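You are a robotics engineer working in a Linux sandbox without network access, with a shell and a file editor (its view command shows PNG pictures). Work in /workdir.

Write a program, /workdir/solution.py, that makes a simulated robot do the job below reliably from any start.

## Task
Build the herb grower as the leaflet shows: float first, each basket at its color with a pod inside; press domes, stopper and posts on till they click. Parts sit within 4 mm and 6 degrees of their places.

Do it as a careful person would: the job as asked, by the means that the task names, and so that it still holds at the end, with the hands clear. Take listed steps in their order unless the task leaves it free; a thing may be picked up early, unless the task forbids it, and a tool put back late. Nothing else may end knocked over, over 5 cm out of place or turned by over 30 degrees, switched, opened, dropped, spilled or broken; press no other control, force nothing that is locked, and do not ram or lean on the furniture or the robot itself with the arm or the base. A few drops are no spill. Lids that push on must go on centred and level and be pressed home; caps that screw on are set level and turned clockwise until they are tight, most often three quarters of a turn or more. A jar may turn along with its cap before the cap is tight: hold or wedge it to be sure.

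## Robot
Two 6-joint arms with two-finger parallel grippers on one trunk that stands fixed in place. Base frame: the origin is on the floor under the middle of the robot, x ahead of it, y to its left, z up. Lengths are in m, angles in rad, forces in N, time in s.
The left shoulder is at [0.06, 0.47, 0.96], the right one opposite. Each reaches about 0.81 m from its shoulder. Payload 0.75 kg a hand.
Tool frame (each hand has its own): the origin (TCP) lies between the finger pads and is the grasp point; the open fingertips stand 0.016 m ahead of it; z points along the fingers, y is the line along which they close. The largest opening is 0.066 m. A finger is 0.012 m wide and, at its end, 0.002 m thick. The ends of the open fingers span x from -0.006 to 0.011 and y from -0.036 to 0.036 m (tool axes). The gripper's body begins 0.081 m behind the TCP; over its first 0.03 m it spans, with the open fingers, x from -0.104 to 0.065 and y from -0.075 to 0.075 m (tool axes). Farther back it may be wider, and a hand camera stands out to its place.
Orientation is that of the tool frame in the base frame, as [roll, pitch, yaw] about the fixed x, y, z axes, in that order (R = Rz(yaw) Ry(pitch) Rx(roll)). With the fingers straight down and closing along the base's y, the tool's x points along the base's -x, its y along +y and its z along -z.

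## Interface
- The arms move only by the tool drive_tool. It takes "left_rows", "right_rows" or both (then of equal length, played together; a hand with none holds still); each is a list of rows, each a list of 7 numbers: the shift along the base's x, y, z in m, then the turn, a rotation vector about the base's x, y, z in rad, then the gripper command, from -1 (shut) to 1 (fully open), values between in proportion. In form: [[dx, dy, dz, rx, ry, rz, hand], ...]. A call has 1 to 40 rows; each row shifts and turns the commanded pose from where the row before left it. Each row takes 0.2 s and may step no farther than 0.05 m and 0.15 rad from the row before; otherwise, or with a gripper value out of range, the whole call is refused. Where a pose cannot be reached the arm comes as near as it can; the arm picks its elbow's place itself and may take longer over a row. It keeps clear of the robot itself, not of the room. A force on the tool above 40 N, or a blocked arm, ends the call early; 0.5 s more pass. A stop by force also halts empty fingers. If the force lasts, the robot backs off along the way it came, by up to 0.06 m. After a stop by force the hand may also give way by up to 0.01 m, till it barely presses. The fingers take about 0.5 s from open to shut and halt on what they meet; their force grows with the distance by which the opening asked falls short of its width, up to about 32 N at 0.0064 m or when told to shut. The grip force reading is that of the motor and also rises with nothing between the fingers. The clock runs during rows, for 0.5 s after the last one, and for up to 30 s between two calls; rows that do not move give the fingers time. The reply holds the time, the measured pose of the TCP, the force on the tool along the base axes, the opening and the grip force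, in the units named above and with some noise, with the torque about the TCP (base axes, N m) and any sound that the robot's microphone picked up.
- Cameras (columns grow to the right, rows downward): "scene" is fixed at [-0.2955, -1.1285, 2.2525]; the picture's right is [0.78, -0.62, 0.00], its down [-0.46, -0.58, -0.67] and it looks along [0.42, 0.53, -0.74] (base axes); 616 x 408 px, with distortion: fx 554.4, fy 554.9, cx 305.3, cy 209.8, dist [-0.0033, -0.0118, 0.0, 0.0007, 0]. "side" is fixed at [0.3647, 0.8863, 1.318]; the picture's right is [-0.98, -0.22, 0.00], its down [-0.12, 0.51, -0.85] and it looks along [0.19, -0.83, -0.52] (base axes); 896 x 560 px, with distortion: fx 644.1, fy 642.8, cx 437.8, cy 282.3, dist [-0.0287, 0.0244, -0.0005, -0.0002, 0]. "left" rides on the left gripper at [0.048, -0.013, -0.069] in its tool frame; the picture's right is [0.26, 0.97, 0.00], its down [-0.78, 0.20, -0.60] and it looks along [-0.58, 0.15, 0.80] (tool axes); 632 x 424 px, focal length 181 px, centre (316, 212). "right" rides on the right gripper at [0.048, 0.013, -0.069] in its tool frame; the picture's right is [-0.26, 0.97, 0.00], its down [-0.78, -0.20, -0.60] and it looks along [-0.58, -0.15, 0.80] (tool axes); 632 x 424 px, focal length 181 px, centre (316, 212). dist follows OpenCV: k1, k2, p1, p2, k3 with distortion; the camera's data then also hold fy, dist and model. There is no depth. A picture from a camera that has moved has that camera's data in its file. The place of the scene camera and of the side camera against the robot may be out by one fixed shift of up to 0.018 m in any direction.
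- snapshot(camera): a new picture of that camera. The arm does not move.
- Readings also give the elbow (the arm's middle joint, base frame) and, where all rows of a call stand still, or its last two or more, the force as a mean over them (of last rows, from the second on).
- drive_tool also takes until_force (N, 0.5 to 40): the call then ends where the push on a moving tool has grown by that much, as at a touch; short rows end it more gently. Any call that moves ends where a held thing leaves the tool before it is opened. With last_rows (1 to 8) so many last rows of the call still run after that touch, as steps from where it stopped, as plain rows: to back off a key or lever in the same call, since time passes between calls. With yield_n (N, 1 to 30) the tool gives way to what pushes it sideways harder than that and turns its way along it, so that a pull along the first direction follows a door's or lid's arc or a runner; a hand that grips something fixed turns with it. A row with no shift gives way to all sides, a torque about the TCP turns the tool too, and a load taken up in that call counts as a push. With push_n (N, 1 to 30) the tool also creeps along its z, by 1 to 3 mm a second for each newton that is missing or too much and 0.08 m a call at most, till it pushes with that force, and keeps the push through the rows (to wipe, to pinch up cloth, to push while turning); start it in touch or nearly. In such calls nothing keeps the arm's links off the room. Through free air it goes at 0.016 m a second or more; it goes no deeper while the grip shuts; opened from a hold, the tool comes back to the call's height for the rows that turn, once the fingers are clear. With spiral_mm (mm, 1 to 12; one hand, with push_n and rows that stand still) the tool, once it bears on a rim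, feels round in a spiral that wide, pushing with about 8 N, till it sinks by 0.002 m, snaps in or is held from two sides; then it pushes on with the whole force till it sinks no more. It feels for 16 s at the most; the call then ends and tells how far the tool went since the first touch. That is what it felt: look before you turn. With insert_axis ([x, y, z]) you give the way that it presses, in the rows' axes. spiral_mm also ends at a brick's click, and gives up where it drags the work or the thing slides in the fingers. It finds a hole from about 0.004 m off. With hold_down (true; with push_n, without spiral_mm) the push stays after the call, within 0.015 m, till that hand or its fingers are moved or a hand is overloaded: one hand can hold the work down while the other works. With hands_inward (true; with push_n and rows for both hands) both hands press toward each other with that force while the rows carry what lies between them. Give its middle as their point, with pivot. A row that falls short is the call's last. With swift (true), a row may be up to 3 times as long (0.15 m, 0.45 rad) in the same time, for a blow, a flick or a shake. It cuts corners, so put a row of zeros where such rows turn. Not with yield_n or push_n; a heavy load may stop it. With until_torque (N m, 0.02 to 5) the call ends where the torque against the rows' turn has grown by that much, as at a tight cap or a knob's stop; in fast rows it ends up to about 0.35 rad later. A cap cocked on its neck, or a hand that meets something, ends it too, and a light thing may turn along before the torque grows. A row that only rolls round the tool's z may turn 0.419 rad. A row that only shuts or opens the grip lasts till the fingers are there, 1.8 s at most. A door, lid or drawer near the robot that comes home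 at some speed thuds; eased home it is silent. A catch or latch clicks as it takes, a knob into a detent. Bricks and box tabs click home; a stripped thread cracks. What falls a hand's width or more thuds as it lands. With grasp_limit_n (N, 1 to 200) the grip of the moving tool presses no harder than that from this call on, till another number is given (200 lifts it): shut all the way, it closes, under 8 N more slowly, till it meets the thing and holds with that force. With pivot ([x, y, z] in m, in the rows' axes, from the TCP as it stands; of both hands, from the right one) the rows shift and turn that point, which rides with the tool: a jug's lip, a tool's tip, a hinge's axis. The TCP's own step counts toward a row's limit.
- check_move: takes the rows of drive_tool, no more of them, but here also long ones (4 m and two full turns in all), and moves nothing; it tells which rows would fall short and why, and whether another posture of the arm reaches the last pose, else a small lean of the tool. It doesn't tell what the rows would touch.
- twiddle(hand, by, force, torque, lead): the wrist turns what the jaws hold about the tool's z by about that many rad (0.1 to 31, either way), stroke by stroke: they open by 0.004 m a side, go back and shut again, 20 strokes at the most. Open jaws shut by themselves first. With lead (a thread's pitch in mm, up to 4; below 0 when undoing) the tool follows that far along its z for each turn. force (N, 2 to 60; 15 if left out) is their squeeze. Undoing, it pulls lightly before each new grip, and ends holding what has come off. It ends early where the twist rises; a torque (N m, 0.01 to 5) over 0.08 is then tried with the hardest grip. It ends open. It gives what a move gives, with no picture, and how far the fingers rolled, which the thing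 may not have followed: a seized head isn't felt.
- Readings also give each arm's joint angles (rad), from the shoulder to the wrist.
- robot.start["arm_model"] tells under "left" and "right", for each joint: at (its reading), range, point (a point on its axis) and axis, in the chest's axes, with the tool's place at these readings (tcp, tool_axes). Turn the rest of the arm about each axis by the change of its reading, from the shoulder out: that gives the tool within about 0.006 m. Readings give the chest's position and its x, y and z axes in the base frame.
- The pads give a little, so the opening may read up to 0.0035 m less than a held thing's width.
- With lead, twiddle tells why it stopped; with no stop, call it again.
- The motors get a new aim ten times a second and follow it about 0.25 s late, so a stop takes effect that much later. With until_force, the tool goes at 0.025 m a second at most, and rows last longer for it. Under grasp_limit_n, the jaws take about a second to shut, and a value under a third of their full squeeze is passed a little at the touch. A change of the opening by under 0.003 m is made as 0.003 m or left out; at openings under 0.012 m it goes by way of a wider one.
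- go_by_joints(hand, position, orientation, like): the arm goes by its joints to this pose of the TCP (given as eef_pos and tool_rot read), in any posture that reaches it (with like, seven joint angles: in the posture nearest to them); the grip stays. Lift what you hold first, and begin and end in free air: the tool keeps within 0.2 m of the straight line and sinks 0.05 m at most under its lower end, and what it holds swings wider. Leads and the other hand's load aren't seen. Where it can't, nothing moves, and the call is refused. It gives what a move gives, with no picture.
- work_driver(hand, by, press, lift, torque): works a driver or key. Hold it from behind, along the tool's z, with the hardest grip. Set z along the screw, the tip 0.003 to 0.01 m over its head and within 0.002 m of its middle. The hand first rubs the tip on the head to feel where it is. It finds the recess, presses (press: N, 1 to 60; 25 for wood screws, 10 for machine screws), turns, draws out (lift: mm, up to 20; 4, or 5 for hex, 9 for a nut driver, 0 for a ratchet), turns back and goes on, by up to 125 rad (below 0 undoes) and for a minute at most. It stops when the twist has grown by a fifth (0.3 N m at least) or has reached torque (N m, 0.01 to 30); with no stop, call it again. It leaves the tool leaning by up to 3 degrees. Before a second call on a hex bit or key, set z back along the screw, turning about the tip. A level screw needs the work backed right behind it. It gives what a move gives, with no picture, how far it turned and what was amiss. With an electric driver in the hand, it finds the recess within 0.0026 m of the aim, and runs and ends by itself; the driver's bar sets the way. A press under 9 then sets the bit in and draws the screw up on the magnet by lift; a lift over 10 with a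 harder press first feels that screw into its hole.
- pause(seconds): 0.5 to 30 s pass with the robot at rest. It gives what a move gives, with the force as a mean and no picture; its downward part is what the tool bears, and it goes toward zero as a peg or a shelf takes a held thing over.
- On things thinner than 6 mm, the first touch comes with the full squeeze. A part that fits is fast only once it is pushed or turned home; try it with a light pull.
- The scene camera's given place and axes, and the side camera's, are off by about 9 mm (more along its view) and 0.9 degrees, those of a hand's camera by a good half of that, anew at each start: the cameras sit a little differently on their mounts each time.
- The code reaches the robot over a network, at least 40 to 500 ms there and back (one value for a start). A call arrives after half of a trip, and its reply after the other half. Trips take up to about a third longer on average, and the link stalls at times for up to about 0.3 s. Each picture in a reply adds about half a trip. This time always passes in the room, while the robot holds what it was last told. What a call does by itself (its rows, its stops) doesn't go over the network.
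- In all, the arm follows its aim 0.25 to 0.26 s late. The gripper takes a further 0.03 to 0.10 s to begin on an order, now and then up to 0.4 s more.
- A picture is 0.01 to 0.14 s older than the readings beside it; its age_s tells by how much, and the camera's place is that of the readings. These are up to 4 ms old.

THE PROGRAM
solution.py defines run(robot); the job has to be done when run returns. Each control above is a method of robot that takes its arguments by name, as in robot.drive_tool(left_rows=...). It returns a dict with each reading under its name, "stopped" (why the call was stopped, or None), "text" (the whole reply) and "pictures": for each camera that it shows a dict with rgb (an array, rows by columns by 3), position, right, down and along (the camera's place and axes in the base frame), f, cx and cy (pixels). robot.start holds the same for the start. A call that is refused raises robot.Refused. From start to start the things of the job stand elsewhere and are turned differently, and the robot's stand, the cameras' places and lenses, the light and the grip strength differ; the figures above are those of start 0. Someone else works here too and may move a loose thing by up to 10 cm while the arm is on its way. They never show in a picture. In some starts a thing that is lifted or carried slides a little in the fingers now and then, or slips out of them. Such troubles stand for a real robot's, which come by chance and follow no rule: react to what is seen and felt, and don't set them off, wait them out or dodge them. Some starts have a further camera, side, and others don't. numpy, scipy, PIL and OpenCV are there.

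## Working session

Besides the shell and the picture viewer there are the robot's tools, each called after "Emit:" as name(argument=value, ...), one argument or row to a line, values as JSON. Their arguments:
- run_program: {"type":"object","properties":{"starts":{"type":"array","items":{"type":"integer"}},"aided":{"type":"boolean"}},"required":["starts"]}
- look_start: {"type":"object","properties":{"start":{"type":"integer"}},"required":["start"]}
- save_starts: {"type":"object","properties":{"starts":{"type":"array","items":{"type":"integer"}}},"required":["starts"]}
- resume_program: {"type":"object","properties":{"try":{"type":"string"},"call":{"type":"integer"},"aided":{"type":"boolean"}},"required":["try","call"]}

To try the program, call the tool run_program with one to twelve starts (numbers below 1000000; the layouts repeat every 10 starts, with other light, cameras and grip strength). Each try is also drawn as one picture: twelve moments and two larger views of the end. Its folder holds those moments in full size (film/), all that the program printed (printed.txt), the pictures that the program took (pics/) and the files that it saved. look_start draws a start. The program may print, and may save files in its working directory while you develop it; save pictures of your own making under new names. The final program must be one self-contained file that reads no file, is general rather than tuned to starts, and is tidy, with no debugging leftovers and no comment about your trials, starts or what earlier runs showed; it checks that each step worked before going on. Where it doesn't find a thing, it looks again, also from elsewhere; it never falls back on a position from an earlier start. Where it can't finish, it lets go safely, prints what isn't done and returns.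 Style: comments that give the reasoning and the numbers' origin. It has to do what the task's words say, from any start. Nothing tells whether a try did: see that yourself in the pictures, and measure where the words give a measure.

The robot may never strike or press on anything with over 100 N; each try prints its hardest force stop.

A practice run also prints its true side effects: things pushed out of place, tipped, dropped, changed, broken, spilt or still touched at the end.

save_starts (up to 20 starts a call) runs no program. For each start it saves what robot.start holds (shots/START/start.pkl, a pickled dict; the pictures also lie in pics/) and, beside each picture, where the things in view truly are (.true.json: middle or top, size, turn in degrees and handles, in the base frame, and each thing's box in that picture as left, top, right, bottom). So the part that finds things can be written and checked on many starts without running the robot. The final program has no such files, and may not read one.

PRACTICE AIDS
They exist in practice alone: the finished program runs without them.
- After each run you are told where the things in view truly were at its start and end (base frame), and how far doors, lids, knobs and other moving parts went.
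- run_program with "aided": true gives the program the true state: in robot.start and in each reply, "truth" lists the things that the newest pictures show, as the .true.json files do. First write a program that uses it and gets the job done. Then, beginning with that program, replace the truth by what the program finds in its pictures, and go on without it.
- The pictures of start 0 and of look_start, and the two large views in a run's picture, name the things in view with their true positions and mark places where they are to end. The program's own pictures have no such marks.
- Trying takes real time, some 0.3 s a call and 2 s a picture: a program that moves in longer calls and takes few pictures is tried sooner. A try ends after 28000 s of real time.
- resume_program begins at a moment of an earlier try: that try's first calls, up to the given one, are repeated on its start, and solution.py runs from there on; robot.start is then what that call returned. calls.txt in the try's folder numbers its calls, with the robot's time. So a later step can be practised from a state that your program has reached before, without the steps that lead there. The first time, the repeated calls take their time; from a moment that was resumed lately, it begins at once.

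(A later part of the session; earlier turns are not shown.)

Emit:
run_program(
  starts=[30,31,32,33,34,35,36,37,38,39],
  aided=true,
)

```text
start 30: the program ran to its end; ended at 1798 s after 731 calls; force stops 0; side effects: none; picture: runs/009_start30/film.png
truly, at the start (base frame, m): stoneware trough middle [0.559, 0.074, 0.773], turned 27.0 degrees; level float middle [0.561, -0.13, 0.79], turned -98.0 degrees; planting deck middle [0.571, 0.437, 0.761], turned 0.0 degrees; green seed basket middle [0.665, -0.387, 0.769], turned -19.0 degrees; peat pod middle [0.457, -0.257, 0.771], turned -90.0 degrees; purple seed basket middle [0.457, -0.327, 0.781], turned -90.0 degrees; peat pod middle [0.533, -0.257, 0.771], turned -90.0 degrees; yellow seed basket middle [0.77, -0.344, 0.758], turned -129.0 degrees; peat pod middle [0.581, -0.26, 0.771], turned 80.0 degrees; red seed basket middle [0.533, -0.327, 0.781], turned -90.0 degrees; peat pod middle [0.685, -0.257, 0.771], turned -90.0 degrees; lamp bar middle [0.571, 0.33, 0.768], turned 0.0 degrees; humidity dome middle [0.457, -0.19, 0.764], turned -90.0 degrees; humidity dome middle [0.533, -0.19, 0.764], turned -90.0 degrees; humidity dome middle [0.609, -0.19, 0.764], turned -90.0 degrees; humidity dome middle [0.719, -0.176, 0.764], turned 108.0 degrees
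truly, at the end (base frame, m): stoneware trough middle [0.498, 0.131, 0.773], turned 25.0 degrees; level float middle [0.583, 0.194, 0.79], turned 174.0 degrees; planting deck middle [0.498, 0.131, 0.807], turned 24.0 degrees; green seed basket middle [0.404, 0.097, 0.801], turned 149.0 degrees; peat pod middle [0.405, 0.098, 0.8], turned 113.0 degrees; purple seed basket middle [0.451, 0.119, 0.801], turned -78.0 degrees; peat pod middle [0.452, 0.12, 0.8], turned 107.0 degrees; yellow seed basket middle [0.498, 0.139, 0.801], turned 92.0 degrees; peat pod middle [0.498, 0.139, 0.8], turned -75.0 degrees; red seed basket middle [0.546, 0.161, 0.801], turned -5.0 degrees; peat pod middle [0.655, -0.273, 0.758], turned -132.0 degrees; lamp bar middle [0.571, 0.33, 0.768], turned 0.0 degrees; humidity dome middle [0.456, -0.19, 0.764], turned -90.0 degrees; humidity dome middle [0.533, -0.19, 0.764], turned -90.0 degrees; humidity dome middle [0.608, -0.19, 0.764], turned -90.0 degrees; humidity dome middle [0.718, -0.176, 0.764], turned 108.0 degrees
Stopped because no arm can take the pod to its place. Not done: pod in the red basket, dome on the green basket, dome on the purple basket, dome on the yellow basket, dome on the red basket, stopper, post, post, lamp bar.

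start 31: the program ran to its end; ended at 997 s after 438 calls; force stops 0; side effects: none; picture: runs/009_start31/film.png
truly, at the start (base frame, m): stoneware trough middle [0.497, 0.064, 0.773], turned -37.0 degrees; level float middle [0.62, -0.147, 0.79], turned 109.0 degrees; planting deck middle [0.571, 0.437, 0.761], turned 0.0 degrees; green seed basket middle [0.609, -0.347, 0.781], turned -90.0 degrees; peat pod middle [0.412, -0.271, 0.771], turned -2.0 degrees; purple seed basket middle [0.457, -0.347, 0.781], turned -90.0 degrees; peat pod middle [0.496, -0.291, 0.771], turned -178.0 degrees; yellow seed basket middle [0.685, -0.347, 0.781], turned -90.0 degrees; peat pod middle [0.609, -0.277, 0.771], turned -90.0 degrees; red seed basket middle [0.533, -0.347, 0.781], turned -90.0 degrees; peat pod middle [0.724, -0.28, 0.771], turned 167.0 degrees; lamp bar middle [0.571, 0.33, 0.768], turned 0.0 degrees; humidity dome middle [0.457, -0.21, 0.764], turned -90.0 degrees; humidity dome middle [0.533, -0.21, 0.764], turned -90.0 degrees; humidity dome middle [0.609, -0.21, 0.764], turned -90.0 degrees; humidity dome middle [0.685, -0.21, 0.764], turned -90.0 degrees
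truly, at the end (base frame, m): stoneware trough middle [0.427, 0.095, 0.773], turned -89.0 degrees; level float middle [0.452, -0.008, 0.79], turned -155.0 degrees; planting deck middle [0.427, 0.095, 0.807], turned -89.0 degrees; green seed basket middle [0.433, 0.195, 0.801], turned 63.0 degrees; peat pod middle [0.432, 0.195, 0.8], turned 133.0 degrees; purple seed basket middle [0.434, 0.144, 0.801], turned -121.0 degrees; peat pod middle [0.496, -0.292, 0.771], turned -178.0 degrees; yellow seed basket middle [0.435, 0.092, 0.801], turned -13.0 degrees; peat pod middle [0.609, -0.278, 0.771], turned -90.0 degrees; red seed basket middle [0.437, 0.04, 0.801], turned 10.0 degrees; peat pod middle [0.724, -0.28, 0.771], turned 168.0 degrees; lamp bar middle [0.571, 0.33, 0.768], turned 0.0 degrees; humidity dome middle [0.457, -0.211, 0.764], turned -90.0 degrees; humidity dome middle [0.533, -0.211, 0.764], turned -90.0 degrees; humidity dome middle [0.609, -0.21, 0.764], turned -90.0 degrees; humidity dome middle [0.685, -0.21, 0.764], turned -90.0 degrees
Stopped because no hand can get at the pod. Not done: pod in the green basket, pod in the purple basket, pod in the yellow basket, pod in the red basket, dome on the green basket, dome on the purple basket, dome on the yellow basket, dome on the red basket, stopper, post, post, lamp bar.

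start 32: the program ran to its end; ended at 1261 s after 503 calls; force stops 0; side effects: none; picture: runs/009_start32/film.png
truly, at the start (base frame, m): stoneware trough middle [0.572, 0.001, 0.773], turned -133.0 degrees; level float middle [0.649, -0.194, 0.79], turned 100.0 degrees; planting deck middle [0.623, 0.389, 0.761], turned 1.0 degrees; green seed basket middle [0.659, -0.397, 0.781], turned -90.0 degrees; peat pod middle [0.535, -0.359, 0.772], turned -82.0 degrees; purple seed basket middle [0.418, -0.379, 0.754], turned 96.0 degrees; peat pod middle [0.583, -0.327, 0.771], turned -90.0 degrees; yellow seed basket middle [0.735, -0.397, 0.781], turned -90.0 degrees; peat pod middle [0.627, -0.319, 0.771], turned -7.0 degrees; red seed basket middle [0.583, -0.397, 0.781], turned -90.0 degrees; peat pod middle [0.761, -0.341, 0.771], turned 155.0 degrees; lamp bar middle [0.626, 0.282, 0.768], turned 1.0 degrees; humidity dome middle [0.501, -0.282, 0.764], turned 17.0 degrees; humidity dome middle [0.583, -0.26, 0.764], turned -90.0 degrees; humidity dome middle [0.659, -0.26, 0.764], turned -90.0 degrees; humidity dome middle [0.736, -0.283, 0.764], turned -160.0 degrees
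truly, at the end (base frame, m): stoneware trough middle [0.482, 0.03, 0.773], turned -93.0 degrees; level float middle [0.499, -0.074, 0.791], turned 49.0 degrees; planting deck middle [0.485, 0.029, 0.81], turned -93.0 degrees; green seed basket middle [0.497, 0.129, 0.805], turned 40.0 degrees; peat pod middle [0.535, -0.359, 0.772], turned -82.0 degrees; purple seed basket middle [0.418, -0.379, 0.754], turned 96.0 degrees; peat pod middle [0.583, -0.327, 0.771], turned -90.0 degrees; yellow seed basket middle [0.735, -0.397, 0.781], turned -90.0 degrees; peat pod middle [0.627, -0.319, 0.771], turned -7.0 degrees; red seed basket middle [0.49, -0.027, 0.805], turned -78.0 degrees; peat pod middle [0.761, -0.341, 0.771], turned 155.0 degrees; lamp bar middle [0.626, 0.282, 0.768], turned 1.0 degrees; humidity dome middle [0.501, -0.282, 0.764], turned 17.0 degrees; humidity dome middle [0.583, -0.26, 0.764], turned -90.0 degrees; humidity dome middle [0.659, -0.26, 0.764], turned -90.0 degrees; humidity dome middle [0.736, -0.283, 0.764], turned -160.0 degrees
Stopped because the deck is nowhere to be seen. Not done: green basket, purple basket, yellow basket, pod in the green basket, pod in the purple basket, pod in the yellow basket, pod in the red basket, dome on the green basket, dome on the purple basket, dome on the yellow basket, dome on the red basket, stopper, post, post, lamp bar.

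start 33: the program ran to its end; ended at 1382 s after 644 calls; force stops 0; side effects: none; picture: runs/009_start33/film.png
truly, at the start (base frame, m): stoneware trough middle [0.491, 0.167, 0.773], turned -140.0 degrees; level float middle [0.612, -0.056, 0.79], turned -86.0 degrees; planting deck middle [0.521, 0.537, 0.761], turned 0.0 degrees; green seed basket middle [0.587, -0.251, 0.781], turned -86.0 degrees; peat pod middle [0.386, -0.19, 0.771], turned 175.0 degrees; purple seed basket middle [0.436, -0.261, 0.781], turned -86.0 degrees; peat pod middle [0.452, -0.134, 0.771], turned -7.0 degrees; yellow seed basket middle [0.663, -0.245, 0.781], turned -86.0 degrees; peat pod middle [0.582, -0.181, 0.771], turned -86.0 degrees; red seed basket middle [0.512, -0.256, 0.781], turned -86.0 degrees; peat pod middle [0.658, -0.175, 0.771], turned -86.0 degrees; lamp bar middle [0.521, 0.43, 0.768], turned 0.0 degrees; humidity dome middle [0.38, -0.122, 0.764], turned -41.0 degrees; humidity dome middle [0.502, -0.119, 0.764], turned -86.0 degrees; humidity dome middle [0.559, -0.093, 0.764], turned 167.0 degrees; humidity dome middle [0.653, -0.108, 0.764], turned -86.0 degrees
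truly, at the end (base frame, m): stoneware trough middle [0.491, 0.167, 0.773], turned -140.0 degrees; level float middle [0.427, 0.084, 0.79], turned -41.0 degrees; planting deck middle [0.491, 0.166, 0.807], turned -140.0 degrees; green seed basket middle [0.572, 0.224, 0.801], turned 149.0 degrees; peat pod middle [0.573, 0.223, 0.8], turned -147.0 degrees; purple seed basket middle [0.533, 0.19, 0.801], turned 143.0 degrees; peat pod middle [0.532, 0.19, 0.8], turned 27.0 degrees; yellow seed basket middle [0.493, 0.157, 0.801], turned 145.0 degrees; peat pod middle [0.582, -0.181, 0.771], turned -86.0 degrees; red seed basket middle [0.454, 0.123, 0.801], turned 148.0 degrees; peat pod middle [0.658, -0.175, 0.771], turned -86.0 degrees; lamp bar middle [0.524, 0.43, 0.768], turned -1.0 degrees; humidity dome middle [0.38, -0.122, 0.764], turned -41.0 degrees; humidity dome middle [0.502, -0.119, 0.764], turned -86.0 degrees; humidity dome middle [0.559, -0.093, 0.764], turned 167.0 degrees; humidity dome middle [0.653, -0.109, 0.764], turned -86.0 degrees
solution.py:1613: RuntimeWarning: invalid value encountered in arccos
  say('down', gap(arm.tool, target) * 1000, 'tilt', np.degrees(np.arccos(-target[2, 2])))  #dev
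Stopped because no hand can get at the pod. Not done: pod in the purple basket, pod in the yellow basket, pod in the red basket, dome on the green basket, dome on the purple basket, dome on the yellow basket, dome on the red basket, stopper, post, post, lamp bar.

start 34: the program ran to its end; ended at 357 s after 127 calls; force stops 0; side effects: none; picture: runs/009_start34/film.png
truly, at the start (base frame, m): stoneware trough middle [0.538, 0.169, 0.773], turned -151.0 degrees; level float middle [0.591, -0.038, 0.79], turned -111.0 degrees; planting deck middle [0.571, 0.537, 0.761], turned 0.0 degrees; green seed basket middle [0.609, -0.247, 0.781], turned -90.0 degrees; peat pod middle [0.422, -0.195, 0.771], turned 45.0 degrees; purple seed basket middle [0.457, -0.247, 0.781], turned -90.0 degrees; peat pod middle [0.533, -0.177, 0.771], turned -90.0 degrees; yellow seed basket middle [0.78, -0.281, 0.757], turned -113.0 degrees; peat pod middle [0.585, -0.188, 0.771], turned -7.0 degrees; red seed basket middle [0.533, -0.247, 0.781], turned -90.0 degrees; peat pod middle [0.685, -0.177, 0.771], turned -90.0 degrees; lamp bar middle [0.571, 0.43, 0.768], turned 0.0 degrees; humidity dome middle [0.4, -0.114, 0.762], turned -161.0 degrees; humidity dome middle [0.553, -0.092, 0.764], turned 6.0 degrees; humidity dome middle [0.609, -0.11, 0.764], turned -90.0 degrees; humidity dome middle [0.685, -0.11, 0.764], turned -90.0 degrees
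truly, at the end (base frame, m): stoneware trough middle [0.538, 0.169, 0.773], turned -151.0 degrees; level float middle [0.591, -0.038, 0.79], turned -111.0 degrees; planting deck middle [0.571, 0.537, 0.761], turned 0.0 degrees; green seed basket middle [0.609, -0.247, 0.781], turned -90.0 degrees; peat pod middle [0.422, -0.195, 0.771], turned 45.0 degrees; purple seed basket middle [0.457, -0.247, 0.781], turned -90.0 degrees; peat pod middle [0.533, -0.177, 0.771], turned -90.0 degrees; yellow seed basket middle [0.78, -0.281, 0.757], turned -113.0 degrees; peat pod middle [0.585, -0.188, 0.771], turned -7.0 degrees; red seed basket middle [0.533, -0.247, 0.781], turned -90.0 degrees; peat pod middle [0.685, -0.177, 0.771], turned -90.0 degrees; lamp bar middle [0.571, 0.43, 0.768], turned 0.0 degrees; humidity dome middle [0.4, -0.114, 0.762], turned -161.0 degrees; humidity dome middle [0.553, -0.092, 0.764], turned 6.0 degrees; humidity dome middle [0.609, -0.11, 0.764], turned -90.0 degrees; humidity dome middle [0.685, -0.11, 0.764], turned -90.0 degrees
Stopped because these are nowhere to be seen: post, post. Not done: everything.

start 35: the program ran to its end; ended at 2657 s after 1292 calls; force stops 0; side effects: none; picture: runs/009_start35/film.png
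truly, at the start (base frame, m): stoneware trough middle [0.591, 0.194, 0.773], turned -157.0 degrees; level float middle [0.65, -0.06, 0.79], turned -90.0 degrees; planting deck middle [0.571, 0.537, 0.761], turned 0.0 degrees; green seed basket middle [0.613, -0.252, 0.781], turned -90.0 degrees; peat pod middle [0.488, -0.181, 0.771], turned 48.0 degrees; purple seed basket middle [0.461, -0.252, 0.781], turned -90.0 degrees; peat pod middle [0.537, -0.182, 0.771], turned -90.0 degrees; yellow seed basket middle [0.689, -0.252, 0.781], turned -90.0 degrees; peat pod middle [0.613, -0.182, 0.771], turned -90.0 degrees; red seed basket middle [0.537, -0.252, 0.781], turned -90.0 degrees; peat pod middle [0.689, -0.182, 0.771], turned -90.0 degrees; lamp bar middle [0.571, 0.43, 0.768], turned 0.0 degrees; humidity dome middle [0.427, -0.083, 0.764], turned -67.0 degrees; humidity dome middle [0.536, -0.115, 0.764], turned -90.0 degrees; humidity dome middle [0.612, -0.115, 0.764], turned -90.0 degrees; humidity dome middle [0.688, -0.115, 0.764], turned -90.0 degrees
truly, at the end (base frame, m): stoneware trough middle [0.534, 0.216, 0.773], turned -156.0 degrees; level float middle [0.449, 0.153, 0.79], turned -63.0 degrees; planting deck middle [0.534, 0.216, 0.807], turned -156.0 degrees; green seed basket middle [0.63, 0.248, 0.801], turned 10.0 degrees; peat pod middle [0.63, 0.247, 0.8], turned 56.0 degrees; purple seed basket middle [0.582, 0.227, 0.801], turned 129.0 degrees; peat pod middle [0.582, 0.227, 0.8], turned -95.0 degrees; yellow seed basket middle [0.534, 0.206, 0.801], turned -43.0 degrees; peat pod middle [0.534, 0.206, 0.8], turned -55.0 degrees; red seed basket middle [0.487, 0.185, 0.801], turned 131.0 degrees; peat pod middle [0.487,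 0.184, 0.8], turned -108.0 degrees; lamp bar middle [0.561, 0.416, 0.768], turned 0.0 degrees; humidity dome middle [0.63, 0.248, 0.834], turned -24.0 degrees; humidity dome middle [0.582, 0.227, 0.834], turned -47.0 degrees; humidity dome middle [0.534, 0.206, 0.834], turned -69.0 degrees; humidity dome middle [0.487, 0.185, 0.834], turned -71.0 degrees
solution.py:1613: RuntimeWarning: invalid value encountered in arccos
  say('down', gap(arm.tool, target) * 1000, 'tilt', np.degrees(np.arccos(-target[2, 2])))  #dev
Stopped because the trough is not where it was. Not done: lamp bar.

start 36: the program ran to its end; ended at 698 s after 281 calls; force stops 0; side effects: none; picture: runs/009_start36/film.png
truly, at the start (base frame, m): stoneware trough middle [0.551, 0.208, 0.773], turned -132.0 degrees; level float middle [0.558, -0.005, 0.79], turned 153.0 degrees; planting deck middle [0.52, 0.589, 0.761], turned 4.0 degrees; green seed basket middle [0.563, -0.203, 0.781], turned -89.0 degrees; peat pod middle [0.383, -0.147, 0.771], turned 168.0 degrees; purple seed basket middle [0.411, -0.205, 0.781], turned -89.0 degrees; peat pod middle [0.486, -0.134, 0.771], turned -89.0 degrees; yellow seed basket middle [0.639, -0.202, 0.781], turned -89.0 degrees; peat pod middle [0.562, -0.133, 0.771], turned -89.0 degrees; red seed basket middle [0.487, -0.204, 0.781], turned -89.0 degrees; peat pod middle [0.638, -0.132, 0.771], turned -89.0 degrees; lamp bar middle [0.528, 0.482, 0.768], turned 4.0 degrees; humidity dome middle [0.38, -0.08, 0.764], turned -129.0 degrees; humidity dome middle [0.485, -0.067, 0.764], turned -89.0 degrees; humidity dome middle [0.561, -0.066, 0.764], turned -89.0 degrees; humidity dome middle [0.653, -0.034, 0.764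], turned 32.0 degrees
truly, at the end (base frame, m): stoneware trough middle [0.551, 0.208, 0.773], turned -132.0 degrees; level float middle [0.5, 0.117, 0.79], turned -157.0 degrees; planting deck middle [0.526, 0.591, 0.761], turned 4.0 degrees; green seed basket middle [0.563, -0.203, 0.781], turned -89.0 degrees; peat pod middle [0.383, -0.147, 0.771], turned 168.0 degrees; purple seed basket middle [0.411, -0.205, 0.781], turned -89.0 degrees; peat pod middle [0.486, -0.134, 0.771], turned -89.0 degrees; yellow seed basket middle [0.639, -0.202, 0.781], turned -89.0 degrees; peat pod middle [0.562, -0.133, 0.771], turned -89.0 degrees; red seed basket middle [0.487, -0.204, 0.781], turned -89.0 degrees; peat pod middle [0.638, -0.132, 0.771], turned -89.0 degrees; lamp bar middle [0.528, 0.482, 0.768], turned 4.0 degrees; humidity dome middle [0.38, -0.08, 0.764], turned -129.0 degrees; humidity dome middle [0.485, -0.067, 0.764], turned -89.0 degrees; humidity dome middle [0.561, -0.066, 0.764], turned -89.0 degrees; humidity dome middle [0.653, -0.034, 0.764], turned 32.0 degrees
solution.py:1613: RuntimeWarning: invalid value encountered in arccos
  say('down', gap(arm.tool, target) * 1000, 'tilt', np.degrees(np.arccos(-target[2, 2])))  #dev
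Stopped because the trough is not where it was. Not done: deck, green basket, purple basket, yellow basket, red basket, pod in the green basket, pod in the purple basket, pod in the yellow basket, pod in the red basket, dome on the green basket, dome on the purple basket, dome on the yellow basket, dome on the red basket, stopper, post, post, lamp bar.

start 37: the program ran to its end; ended at 2805 s after 1205 calls; force stops 0; side effects: none; picture: runs/009_start37/film.png
truly, at the start (base frame, m): stoneware trough middle [0.502, 0.202, 0.773], turned -26.0 degrees; level float middle [0.562, 0.067, 0.753], turned 27.0 degrees; planting deck middle [0.522, 0.588, 0.761], turned 1.0 degrees; green seed basket middle [0.559, -0.202, 0.781], turned -90.0 degrees; peat pod middle [0.409, -0.056, 0.771], turned 96.0 degrees; purple seed basket middle [0.407, -0.201, 0.781], turned -90.0 degrees; peat pod middle [0.457, -0.122, 0.771], turned 44.0 degrees; yellow seed basket middle [0.727, -0.263, 0.757], turned -116.0 degrees; peat pod middle [0.511, -0.125, 0.771], turned -130.0 degrees; red seed basket middle [0.483, -0.202, 0.781], turned -90.0 degrees; peat pod middle [0.668, -0.141, 0.771], turned -116.0 degrees; lamp bar middle [0.525, 0.481, 0.768], turned 1.0 degrees; humidity dome middle [0.349, -0.073, 0.762], turned -15.0 degrees; humidity dome middle [0.484, -0.065, 0.764], turned -90.0 degrees; humidity dome middle [0.56, -0.065, 0.764], turned -90.0 degrees; humidity dome middle [0.661, -0.036, 0.764], turned -170.0 degrees
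truly, at the end (base frame, m): stoneware trough middle [0.502, 0.202, 0.773], turned -26.0 degrees; level float middle [0.604, 0.176, 0.79], turned 25.0 degrees; planting deck middle [0.503, 0.202, 0.807], turned -26.0 degrees; green seed basket middle [0.416, 0.251, 0.801], turned 90.0 degrees; peat pod middle [0.464, 0.229, 0.8], turned -103.0 degrees; purple seed basket middle [0.463, 0.229, 0.801], turned 76.0 degrees; peat pod middle [0.417, 0.252, 0.8], turned 23.0 degrees; yellow seed basket middle [0.51, 0.206, 0.801], turned 87.0 degrees; peat pod middle [0.511, 0.206, 0.8], turned 27.0 degrees; red seed basket middle [0.557, 0.185, 0.801], turned 74.0 degrees; peat pod middle [0.558, 0.185, 0.8], turned 37.0 degrees; lamp bar middle [0.525, 0.481, 0.768], turned 1.0 degrees; humidity dome middle [0.416, 0.251, 0.834], turned 137.0 degrees; humidity dome middle [0.463, 0.229, 0.834], turned 81.0 degrees; humidity dome middle [0.51, 0.206, 0.834], turned 25.0 degrees; humidity dome middle [0.557, 0.185, 0.834], turned 129.0 degrees
solution.py:1613: RuntimeWarning: invalid value encountered in arccos
  say('down', gap(arm.tool, target) * 1000, 'tilt', np.degrees(np.arccos(-target[2, 2])))  #dev
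Stopped because the fingers did not close well on the post. Not done: post, post, lamp bar.

start 38: the program ran to its end; ended at 3354 s after 1585 calls; force stops 2, the hardest at 42 N; side effects: none; picture: runs/009_start38/film.png
truly, at the start (base frame, m): stoneware trough middle [0.55, 0.199, 0.773], turned -175.0 degrees; level float middle [0.564, 0.014, 0.79], turned -10.0 degrees; planting deck middle [0.521, 0.587, 0.761], turned 0.0 degrees; green seed basket middle [0.559, -0.197, 0.781], turned -90.0 degrees; peat pod middle [0.407, -0.127, 0.771], turned -90.0 degrees; purple seed basket middle [0.407, -0.197, 0.781], turned -90.0 degrees; peat pod middle [0.516, -0.128, 0.771], turned -79.0 degrees; yellow seed basket middle [0.685, -0.279, 0.758], turned 5.0 degrees; peat pod middle [0.559, -0.127, 0.771], turned -90.0 degrees; red seed basket middle [0.483, -0.197, 0.781], turned -90.0 degrees; peat pod middle [0.626, -0.154, 0.771], turned 151.0 degrees; lamp bar middle [0.521, 0.48, 0.768], turned 0.0 degrees; humidity dome middle [0.393, -0.064, 0.764], turned 32.0 degrees; humidity dome middle [0.483, -0.06, 0.764], turned -90.0 degrees; humidity dome middle [0.559, -0.06, 0.764], turned -90.0 degrees; humidity dome middle [0.634, -0.08, 0.764], turned 18.0 degrees
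truly, at the end (base frame, m): stoneware trough middle [0.528, 0.189, 0.773], turned -179.0 degrees; level float middle [0.426, 0.164, 0.79], turned 36.0 degrees; planting deck middle [0.527, 0.189, 0.807], turned -179.0 degrees; green seed basket middle [0.627, 0.183, 0.801], turned -180.0 degrees; peat pod middle [0.627, 0.183, 0.8], turned 62.0 degrees; purple seed basket middle [0.575, 0.182, 0.801], turned 120.0 degrees; peat pod middle [0.575, 0.183, 0.8], turned 101.0 degrees; yellow seed basket middle [0.524, 0.18, 0.801], turned 81.0 degrees; peat pod middle [0.525, 0.181, 0.8], turned 10.0 degrees; red seed basket middle [0.472, 0.179, 0.801], turned -71.0 degrees; peat pod middle [0.472, 0.179, 0.8], turned 156.0 degrees; lamp bar middle [0.55, 0.237, 0.822], turned -8.0 degrees; humidity dome middle [0.627, 0.183, 0.834], turned 88.0 degrees; humidity dome middle [0.575, 0.182, 0.834], turned -63.0 degrees; humidity dome middle [0.524, 0.18, 0.834], turned -165.0 degrees; humidity dome middle [0.472, 0.179, 0.834], turned 18.0 degrees
solution.py:1613: RuntimeWarning: invalid value encountered in arccos
  say('down', gap(arm.tool, target) * 1000, 'tilt', np.degrees(np.arccos(-target[2, 2])))  #dev
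Stopped because the lamp bar is nowhere to be seen. Not done: lamp bar.

start 39: the program ran to its end; ended at 342 s after 126 calls; force stops 0; side effects: none; picture: runs/009_start39/film.png
truly, at the start (base frame, m): stoneware trough middle [0.489, 0.088, 0.773], turned 44.0 degrees; level float middle [0.581, -0.145, 0.79], turned -80.0 degrees; planting deck middle [0.571, 0.437, 0.761], turned 0.0 degrees; green seed basket middle [0.602, -0.355, 0.781], turned -91.0 degrees; peat pod middle [0.451, -0.282, 0.771], turned -91.0 degrees; purple seed basket middle [0.45, -0.352, 0.781], turned -91.0 degrees; peat pod middle [0.527, -0.283, 0.771], turned -91.0 degrees; yellow seed basket middle [0.756, -0.324, 0.758], turned 139.0 degrees; peat pod middle [0.603, -0.285, 0.771], turned -91.0 degrees; red seed basket middle [0.526, -0.353, 0.781], turned -91.0 degrees; peat pod middle [0.714, -0.306, 0.771], turned 128.0 degrees; lamp bar middle [0.571, 0.33, 0.768], turned 0.0 degrees; humidity dome middle [0.467, -0.226, 0.764], turned 161.0 degrees; humidity dome middle [0.529, -0.216, 0.764], turned -91.0 degrees; humidity dome middle [0.605, -0.218, 0.764], turned -91.0 degrees; humidity dome middle [0.681, -0.219, 0.764], turned -91.0 degrees
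truly, at the end (base frame, m): stoneware trough middle [0.469, 0.106, 0.773], turned 44.0 degrees; level float middle [0.425, 0.026, 0.79], turned -49.0 degrees; planting deck middle [0.571, 0.437, 0.761], turned 0.0 degrees; green seed basket middle [0.602, -0.355, 0.781], turned -91.0 degrees; peat pod middle [0.451, -0.282, 0.771], turned -91.0 degrees; purple seed basket middle [0.45, -0.352, 0.781], turned -91.0 degrees; peat pod middle [0.527, -0.283, 0.771], turned -91.0 degrees; yellow seed basket middle [0.756, -0.324, 0.758], turned 139.0 degrees; peat pod middle [0.603, -0.285, 0.771], turned -91.0 degrees; red seed basket middle [0.526, -0.353, 0.781], turned -91.0 degrees; peat pod middle [0.714, -0.306, 0.771], turned 128.0 degrees; lamp bar middle [0.571, 0.33, 0.768], turned 0.0 degrees; humidity dome middle [0.467, -0.226, 0.764], turned 161.0 degrees; humidity dome middle [0.529, -0.216, 0.764], turned -91.0 degrees; humidity dome middle [0.605, -0.218, 0.764], turned -91.0 degrees; humidity dome middle [0.681, -0.219, 0.764], turned -91.0 degrees
Stopped because the trough is not where it was. Not done: float, deck, green basket, purple basket, yellow basket, red basket, pod in the green basket, pod in the purple basket, pod in the yellow basket, pod in the red basket, dome on the green basket, dome on the purple basket, dome on the yellow basket, dome on the red basket, stopper, post, post, lamp bar.
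```

```bash
cd /workdir && cat src/h_eyes.py src/e_fit.py src/e_find.py
```

```text
# ---------------------------------------------------------------- looking

# Tool poses that show the whole work place, 6 cm above the tallest part, and that turn the hand
# enough to calibrate the arm: x, y (m), heading and tilt (degrees).
SURVEY = {"left": [(.50, .45, 0, 10), (.53, .47, -60, 5), (.57, .48, -110, 15), (.48, .37, -160, -15), (.56, .37, 65, 15),
                   (.51, .40, -20, 30), (.52, .29, -80, 25), (.45, .18, -35, 25), (.44, .13, 35, 10), (.50, .25, -130, 10)],
          "right": [(.49, -.31, 0, 10), (.55, -.33, 75, 15), (.52, -.25, 130, 5), (.45, -.30, 170, -20), (.55, -.35, 20, 35),
                    (.51, -.28, -50, 10), (.49, -.19, 40, 25), (.42, -.12, -15, 15), (.47, -.13, 105, 15), (.42, -.08, 55, 40)]}
SURVEY_HEIGHT = {"left": 1.0, "right": 0.98}
WORK_PLACE = (0.3, -0.6), (0.88, 0.76)
FOUND = 0.28                # a thing that is there scores about 0.5, a bare place at most 0.15
PADS = np.array([1, 0, 11]) * MM        # where the fingertips bear on a thing, in the tool frame


def levelled(thing):
    """The thing's pose without a lean that is too slight to be real."""
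    if lean_of(thing.pose) > 6 * DEG or thing.shape is LEAFLET:
        return thing.pose
    R = turn(2, heading_of(thing.pose))
    return pose(thing.middle - R @ thing.shape.middle, R)


class Eyes:
    """Keeps the room's picture of the things true."""

    def __init__(self, room, arms):
        self.room, self.arms, self.surveys = room, arms, 0

    def park(self, arm):
        home = pose([0.28, 0.56 * arm.side, 1.08], tool_axes(0.3 * arm.side, 0))
        if norm(arm.tcp - home[:3, 3]) > 0.05:
            self.room.travel(arm, home)

    def use(self, arm):
        """Only one arm is over the table at a time."""
        for other in self.arms:
            if other is not arm:
                self.park(other)

    def survey(self):
        """Pictures of the whole work place; each survey looks from other sides than the one before."""
        views, swivel = [], (0, 25, -25)[self.surveys % 3]
        self.surveys += 1
        for arm in self.arms:
            self.use(arm)
            for x, y, heading, tilt in SURVEY[arm.name]:
                T = pose([x, y, SURVEY_HEIGHT[arm.name]], tool_axes((heading + swivel) * DEG, tilt * DEG))
                if arm.slack(arm.ik(T)) > 0 and self.room.clearance(arm, arm.ik(T), arm.opening, loaded=True) > 0.02:
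                    self.room.travel(arm, T)
                    views.append(arm.look())
        return views

    def locate(self, alike, poses, views):
        """Gives things of one kind the best of these poses, once fitted. Returns those that got none."""
        missing = list(alike)
        others = [thing for thing in self.room.things if thing not in alike]
        for score, edges, paint, trial in ranked(alike[0], poses, views, others):
            taken = any(norm(trial.middle - thing.middle) < 0.02 for thing in alike if thing not in missing)
            if missing and score > FOUND and not taken:
                thing = missing.pop(0)
                say('locate', thing.name, edges, paint, 'lean', lean_of(trial.pose) / DEG, trial.middle * 1000, '' if thing.pose is None else (trial.middle - thing.middle) * 1000)  #dev
                self.put(thing, levelled(trial))
            elif missing and not taken: say('  weak', trial.name, edges, paint, trial.middle * 1000)  #dev
        return missing

    def put(self, thing, T):
        """The trough, and once it is on the deck, stand for all that is mounted."""
        if thing in self.room.work and thing is self.anchor:
            self.room.move_work(thing.pose, T)
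        thing.pose = T
        if thing not in self.room.things:
            self.room.things.append(thing)

    @property
    def anchor(self):
        return next((thing for thing in self.room.work if thing.shape is DECK), self.room.work[0])

    def candidates(self, thing, views, low, high, places):
        """Poses that a thing's paint suggests: on the table or a tray, or on the deck once that is on."""
        levels = [self.room.table]
        if thing.shape is DECK and thing in self.room.work:
            levels = [self.room.table + RIM * MM - DECK.rests[0][1]]
        elif self.room.work and self.anchor.shape is DECK and thing.shape.round:
            if (np.abs(self.anchor.middle[:2] - np.add(low, high) / 2) < np.subtract(high, low) / 2 + 0.1).all():
                levels.append(self.room.table + (RIM + 3) * MM)
        return [T for level in levels if thing.paints for T in guesses(thing, views, level, low, high, places)]

    def looks(self, arm, thing, distance, count):
        self.use(arm)
        views = []
        for _ in range(count):
            views.append(self.room.look_at(arm, thing.middle, distance + 0.5 * thing.shape.radius, views))
        return views

    def inspect(self, thing, arm):
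        """Finds out from two sides how a thing lies. If it has gone, it is looked for in the 10 cm
        around, then everywhere."""
        thing.views, work = [], self.room.work
        for reach, distance, count in ((0.02, 0.17, 2), (0.13, 0.27, 3), (None, 0, 0)):
            views = self.looks(arm, thing, distance, count) if reach else self.survey()
            if count == 2 and thing is not self.anchor and self.anchor.distance(thing.middle[None], 1)[0] < 0.04:
                self.follow_work(views)
            spot = thing.middle[:2]
            area = (spot - reach - thing.shape.radius, spot + reach + thing.shape.radius) if reach else WORK_PLACE
            missing = self.locate([thing], [thing.pose] + self.candidates(thing, views, *area, 2), views)
            for view in views: note('inspect', view, [thing], self.room)  #dev
            if missing:
                continue
            if count != 2:
                views = self.looks(arm, thing, 0.17, 2)
                self.confirm(thing, views, 3, 3, 3 * (lean_of(thing.pose) > 0))
            thing.views = views
            for other in self.room.things:
                if other is not thing and other.shape.round and other not in work + [arm.held]:
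                    if norm(other.middle - thing.middle) < 0.12:
                        self.confirm(other, views, 2.5, 2)
            return
        raise Trouble(f"the {thing.name} is nowhere to be seen")

    def measure(self, thing, arm):
        """Makes the pose of a mounted part exact."""
        views = self.looks(arm, thing, 0.17, 2)
        self.follow_work(views)
        self.confirm(thing, views, 1.5, 1, 1.5)
        for view in views: note('measure', view, [thing], self.room)  #dev
        thing.views = views

    def confirm(self, thing, views, shift, height, lean=None):
        """Whether a thing is where it was, or None if the pictures show too little of that place. If it
        is, its pose is made exact. Shift, height (mm) and lean (degrees) say how far off it may be;
        unless told otherwise, a level thing stays level."""
        trial, views = thing.at(thing.pose), showing(thing, views)
        others = [other for other in self.room.things if other is not thing]
        if sum(len(view.edges(thing, others)[0]) for view in views) < (20 if thing.shape.round else 35):
            say('confirm', thing.name, 'hidden')  #dev
            return None
        lean = 2 * (lean_of(thing.pose) > 1 * DEG) if lean is None else lean
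        edges = fit(trial, views, spread(trial, shift, height, lean, 2 if thing.shape.round else 1), others)
        paint = likeness(trial, views, others) if thing.shape.round else 0.2
        say('confirm', thing.name, edges, paint, (trial.middle - thing.middle) * 1000, gap(thing.pose, trial.pose)[3:] / DEG)  #dev
        if edges * (paint + 0.2) < 0.7 * FOUND:
            return False
        self.put(thing, trial.pose)
        return True

    def follow_work(self, views):
        """Keeps track of the trough and all that is on it."""
        if self.confirm(self.anchor, views, 2.5, 1.5) is False:
            self.anchor.views = []
            note('work gone', views[-1], [self.anchor], self.room)  #dev
            raise Trouble("the trough is not where it was")

    def in_hand(self, arm, view):
        """Measures how the held thing sits. The pads fix it across; along them it may have slid or swung.
        One picture tells little of its distance, so the way it was taken counts till it clearly changed."""
        thing, R, pads = arm.held, view.tool[:3, :3], place(view.tool, PADS)
        others, results = [other for other in self.room.things if other is not thing], []
        down = -UP - R[:, 1] * (R[:, 1] @ -UP)
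        step = min(10 * MM / thing.shape.radius, 11 * DEG)
        loose = 1 if thing.shape.round and arm.took.grasp.width else 2.5
        for slide, swing in itertools.product((0, 5 * MM, 10 * MM), np.array([0, 1, -1, 2, -2, 3.5, -3.5]) * step):
            T = view.tool @ pose(PADS) @ pose(R=turn(1, swing)) @ pose(-PADS) @ arm.first_hold
            trial = thing.at(shifted(T, slide * down))
            S = np.zeros((6, 7))
            S[:3, :3], S[3:, 3:6] = loose * R * [1 * MM, 0.4 * MM, 1 * MM], loose * R * [1 * DEG, (3.5 if results else 2) * DEG, 1 * DEG]
            S[:3, 3:6], S[:3, 6] = np.cross(S[3:, 3:6].T, trial.pose[:3, 3] - pads).T, down * (2.5 if results else 1) * MM
            edges, paint = fit(trial, [view], S, others, shake=0.15 * MM), likeness(trial, [view], others)
            results.append((edges * (paint + 0.2) * (1 if results else 1.25), edges, paint, trial))
            if len(results) == 1 and edges > 0.8:
                break
        score, edges, paint, trial = best = max(results, key=lambda result: result[0])
        hold = inverse(view.tool) @ trial.pose
        say('in hand', thing.name, [r[3] for r in results].index(trial), edges, paint, 'first', results[0][1], results[0][2], (place(hold @ inverse(arm.first_hold), PADS) - PADS) * 1000, gap(arm.first_hold, hold)[3:] / DEG, 'w', arm.opening * 1000)  #dev
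        if score > 0.6 * FOUND:
            arm.hold, thing.pose = hold, arm.tool @ hold
            if best is not results[0] or not thing.shape.round:
                arm.first_hold = hold

    def label_colours(self, deck, views, colours):
        """The colours in the order of the deck's labels."""
        patch = np.array([(x, y, PLATE) for x in range(-20, 21, 4) for y in (-10, -8, 8, 10)])
        points = np.array([carry(deck.pose, (patch + [*label, 0]) * MM) for label in LABELS])
        share = {colour: votes(showing(deck, views)[:6], [colour], points).mean(1) for colour in colours}
        say('labels', {c: np.round(s * 100) for c, s in share.items()})  #dev
        return max(itertools.permutations(colours), key=lambda order: sum(share[c][k] for k, c in enumerate(order)))


# ---------------------------------------------------------------- fitting shapes to pictures

def fit(thing, views, spread, others=(), reaches=(4, 3, 2, 1.5, 1, 1), shake=0.5 * MM):
    """Moves a thing till its edges lie on the pictures' steps, and returns the share of them that do.
    The spread says how far it may be from where it was: a matrix whose columns are such steps.
    Shake is how far each camera may be from its reckoned place."""
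    start, size = thing.pose, spread.shape[1]
    x = np.zeros(size)                      # in units of the spread
    for reach in reaches:
        H, g, found, sought = np.eye(size), x.copy(), 0, 5
        for view in views:
            points, planes = view.edges(thing, others)
            if len(points) < 5:
                continue
            # A step of reach beyond the first is a pixel, or 1.5 mm where that is more.
            wide = 1 + (reach - 1) * np.clip(1.5 * MM * view.f / np.median(view.project(points)[1]), 1, 4)
            off, sure, scale = view.steps_near(points, planes, wide)
            # Edge points less than 4 pixels apart share their errors and count as one.
            crowd = np.minimum(1, scale * 2.5 * MM / 4)
            weight = crowd * sure / (1 + (off / (0.6 * wide)) ** 2) / (0.5 ** 2 + (0.3 * MM * scale) ** 2)
            # Blur and round corners make a thing look up to a pixel larger or smaller all round, just as
            # if it were nearer or farther. That and the shake are each picture's own unknowns.
            swell = planes @ unit(points.mean(0) - view.eye)
            swell *= (0.7 + 0.2 * MM * scale) / max(swell.std(), 1e-3)
            J = np.c_[scale[:, None] * np.c_[planes, np.cross(points - start[:3, 3], planes)] @ spread, off]
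            own = np.c_[scale[:, None] * planes * shake, swell]
            mixed = own.T @ (weight[:, None] * J)
            A = J.T @ (weight[:, None] * J) - mixed.T @ np.linalg.solve(own.T @ (weight[:, None] * own) + np.eye(4), mixed)
            H, g = H + A[:-1, :-1], g - A[:-1, -1]
            found, sought = found + (crowd * sure * (np.abs(off) < 0.8 + 0.4 * MM * scale)).sum(), sought + crowd.sum()
        x -= np.linalg.solve(H, g)
        thing.pose = nudged(start, spread @ x)
    return found / sought


# ---------------------------------------------------------------- finding things

CELL = 3 * MM


def white_of(views):
    """What a camera makes of white: the brightest 3 % of its pixels show the trough, lamp or leaflet.
    The cast is taken from those that are not overexposed."""
    def brightest(colours):
        return hue_of(np.median(colours[colours.min(1) >= np.percentile(colours.min(1), 97)], 0))

    colours = np.vstack([view.rgb[view.clear > 0][::7] for view in views])
    return np.append(brightest(colours[colours.max(1) < 245])[:2], brightest(colours)[2])


def votes(views, paints, points):
    """For each point, the share of the pictures that show one of the paints there; near ones count more."""
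    agree, total = 0, 0.3
    for view in views:
        pixels, depth = view.project(points)
        weight = view.at(view.clear, pixels) * (depth > 0.03) * 0.3 / np.maximum(norm(points - view.eye), 0.2)
        agree, total = agree + weight * view.at(view.shows(paints), pixels), total + weight
    return agree / total


def grid(low, high, z, cell=CELL):
    x, y = np.meshgrid(np.arange(low[0], high[0], cell), np.arange(low[1], high[1], cell), indexing="ij")
    return np.stack([x, y, 0 * x + z], -1)


def stencil(thing, z):
    """A level cut through a thing: above 0 within its outline, below 0 in a band around it."""
    half = CELL * np.ceil(thing.shape.radius / CELL + 5)
    solid = thing.distance(grid((-half, -half), (half + CELL / 2,) * 2, z)) < 1 * MM
    inside = np.zeros(solid.shape, np.uint8)
    cv2.drawContours(inside, cv2.findContours(np.uint8(solid), cv2.RETR_EXTERNAL, cv2.CHAIN_APPROX_NONE)[0], -1, 1, -1)
    away = cv2.distanceTransform(1 - inside, cv2.DIST_L2, 5)
    band = (away > 1) & (away < 5.5)
    return np.float32(inside / max(inside.sum(), 1) - band / max(band.sum(), 1))


def guesses(thing, views, table, low, high, places):
    """Poses at which the thing's outline holds much of its paint and little lies around it."""
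    shape, ways, scores = thing.shape, [], []
    for lean, support in shape.rests:
        model = thing.at(shape.resting((table + support) * UP, lean))
        if shape.round:
            heights = table + support + np.ptp(carry(model.pose, shape.skin)[:, 2]) * np.array([0.3, 0.6, 0.88])
        else:
            heights = table + support + np.array([1 * MM, shape.solids[0].top - 1 * MM])
        layers = [(np.float32(votes(views, thing.paints, grid(low, high, z))), stencil(model, z)) for z in heights]
        yaws = np.arange(0.0, 360, 4 if not shape.round else 15 if np.sin(lean) > 0.1 else 360)
        ways.append(np.array([shape.resting(support * UP, lean, yaw * DEG) for yaw in yaws]))
        scores.append(np.array([np.mean([matched(share, cut, yaw) for share, cut in layers], 0) for yaw in yaws]))
    spots, found = grid(low, high, table), []
    best = np.max([own.max(0) for own in scores], 0)
    for _ in range(places):
        if best.max() < 0.05:
            break
        apart = 0.7 * min(shape.radius, 0.045) if shape.round else 0.07
        near = norm(spots - spots[np.unravel_index(best.argmax(), best.shape)]) < apart
        best[near] = 0
        # Paint tells poorly which end is which, so each way of resting there gets its chance.
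        for own_ways, own in zip(ways, scores):
            here = own[:, near]
            way, spot = np.unravel_index(np.argsort(-here, axis=None)[:60 * len(here)], here.shape)
            poses = shifted(own_ways[way], spots[near][spot])
            merit = here[way, spot] - (overhang(thing, poses, views) if shape.round else 0)
            for _ in range(4 if shape.round else 2):
                if np.isfinite(merit.max()):
                    found.append(poses[merit.argmax()])
                    axis = 2 if shape.round else 0
                    merit[poses[:, :3, axis] @ found[-1][:3, axis] > np.cos(25 * DEG if shape.round else 1.5)] = -np.inf
    return found


def matched(share, cut, yaw):
    turned = cv2.warpAffine(cut, cv2.getRotationMatrix2D((len(cut) // 2,) * 2, yaw, 1), cut.shape)
    return cv2.filter2D(share, -1, turned, borderType=cv2.BORDER_CONSTANT)


def overhang(thing, poses, views):
    """How far the thing would stick out of its paint at each pose, in mm on average. Only the table's
    paint is surely behind it; any other may be something in front, and counts half."""
    points = carry(poses, thing.shape.skin[::len(thing.shape.skin) // 50 + 1])
    near, total = showing(thing.at(poses[0]), views)[:8], 0
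    for view in near:
        pixels, depth = view.project(points)
        away = cv2.distanceTransform(np.uint8(~view.shows(thing.paints)), cv2.DIST_L2, 3)
        off = np.minimum(view.at(away, pixels) * depth / view.f / MM, 5) * view.at(view.clear, pixels)
        total += (off * (0.5 + 0.5 * view.at(view.shows(["table"]), pixels))).mean(1) / len(near)
    return total


def spread(thing, shift, height, lean, yaw):
    """How far a thing may be off (mm and degrees), turning about its middle."""
    S = np.diag([shift * MM, shift * MM, height * MM, lean * DEG, lean * DEG, yaw * DEG])
    S[:3, 3:] = np.cross(S[3:, 3:].T, thing.pose[:3, 3] - thing.middle).T
    return S


def likeness(thing, views, others):
    """How well the thing's outline and the patch of its paint overlap in the pictures, 0 to 1."""
    if not thing.paints:
        return 0.3              # bare metal mirrors its surroundings; its edges alone have to tell
    radius = thing.shape.radius
    across, depths = np.linspace(-1.15, 1.15, 15) * radius, np.arange(-radius, radius, 3 * MM)
    both, either = 0, 5
    for view in views:
        sight = unit(thing.middle - view.eye)
        u = unit(np.cross(sight, view.camera[:3, 1] + view.camera[:3, 0]))
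        points = (thing.middle + across[:, None, None] * u + across[:, None] * np.cross(sight, u)).reshape(-1, 3)
        pixels, depth = view.project(points)
        seen = (view.at(view.clear, pixels) > 0) & (depth > 0.03)
        if seen.any():
            walk = points[seen, None] + depths[:, None] * unit(points[seen] - view.eye)[:, None]
            solid = thing.distance(walk, 0) < 0
            covered, painted = solid.any(1), view.at(view.shows(thing.paints), pixels[seen])
            first = np.where(covered[:, None], walk[np.arange(len(walk)), solid.argmax(1)], points[seen])
            counts = view.unhidden(first, others)
            both, either = both + (covered & painted)[counts].sum(), either + (covered | painted)[counts].sum()
    return both / either


def showing(thing, views):
    """The pictures that show some of the thing, the nearest first."""
    points = carry(thing.pose, thing.shape.skin)
    views = [view for view in views if view.at(view.clear, view.project(points)[0]).mean() > (0.3 if thing.shape.round else 0.12)]
    return sorted(views, key=lambda view: norm(view.eye - thing.middle))


def ranked(thing, poses, views, others):
    """The thing fitted from each of the poses, as (score, edges, paint, thing), the best first."""
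    trials = []
    for T in poses:
        trial = thing.at(T)
        lying = trial.shape.round and 0.5 < lean_of(T) < 2.6
        loose = spread(trial, 5, 4, 4, 10) if lying else spread(trial, 6, 6, 3 if trial.shape.round else 0.5, 3)
        near = showing(trial, views)[:12]
        reaches = (4, 3, 2, 1.5, 1) if trial.shape.round else (6, 5, 4, 4, 3, 2, 1.5, 1)
        edges, paint = fit(trial, near, loose, others, reaches), likeness(trial, near, others)
        skin = carry(trial.pose, trial.shape.skin) + 4 * MM * UP          # clear of what it stands on
        if not any((other.distance(skin) < -2 * MM).mean() > 0.15
                   or other.shape is trial.shape and norm(other.middle - trial.middle) < 14 * MM for other in others):
            trials.append((edges * (paint + 0.2), edges, paint, trial))
    return sorted(trials, key=lambda trial: -trial[0])


def leaflet_guesses(views, table):
    """Poses of the leaning card at which it is white just inside its foot and sides, and not just outside."""
    x, y, yaw = (a.ravel() for a in np.meshgrid(np.arange(0.6, 1, 0.012), np.arange(-0.3, 0.45, 0.024), np.arange(-42, 43, 6) * DEG))
    poses = pose(np.c_[x, y, 0 * x + table], turn(2, yaw) @ turn(1, -61 * DEG))
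    rim = [[(inward, y, 0) for y in np.linspace(-180, 180, 9)]
           + [(x, side * (211 - inward), 0) for x in (40, 110, 180) for side in (1, -1)] for inward in (12, -12)]
    inside, outside = (votes(views, ["white"], carry(poses, np.array(points) * MM)).mean(1) for points in rim)
    return poses[np.argsort(outside - inside)[:3]]
```

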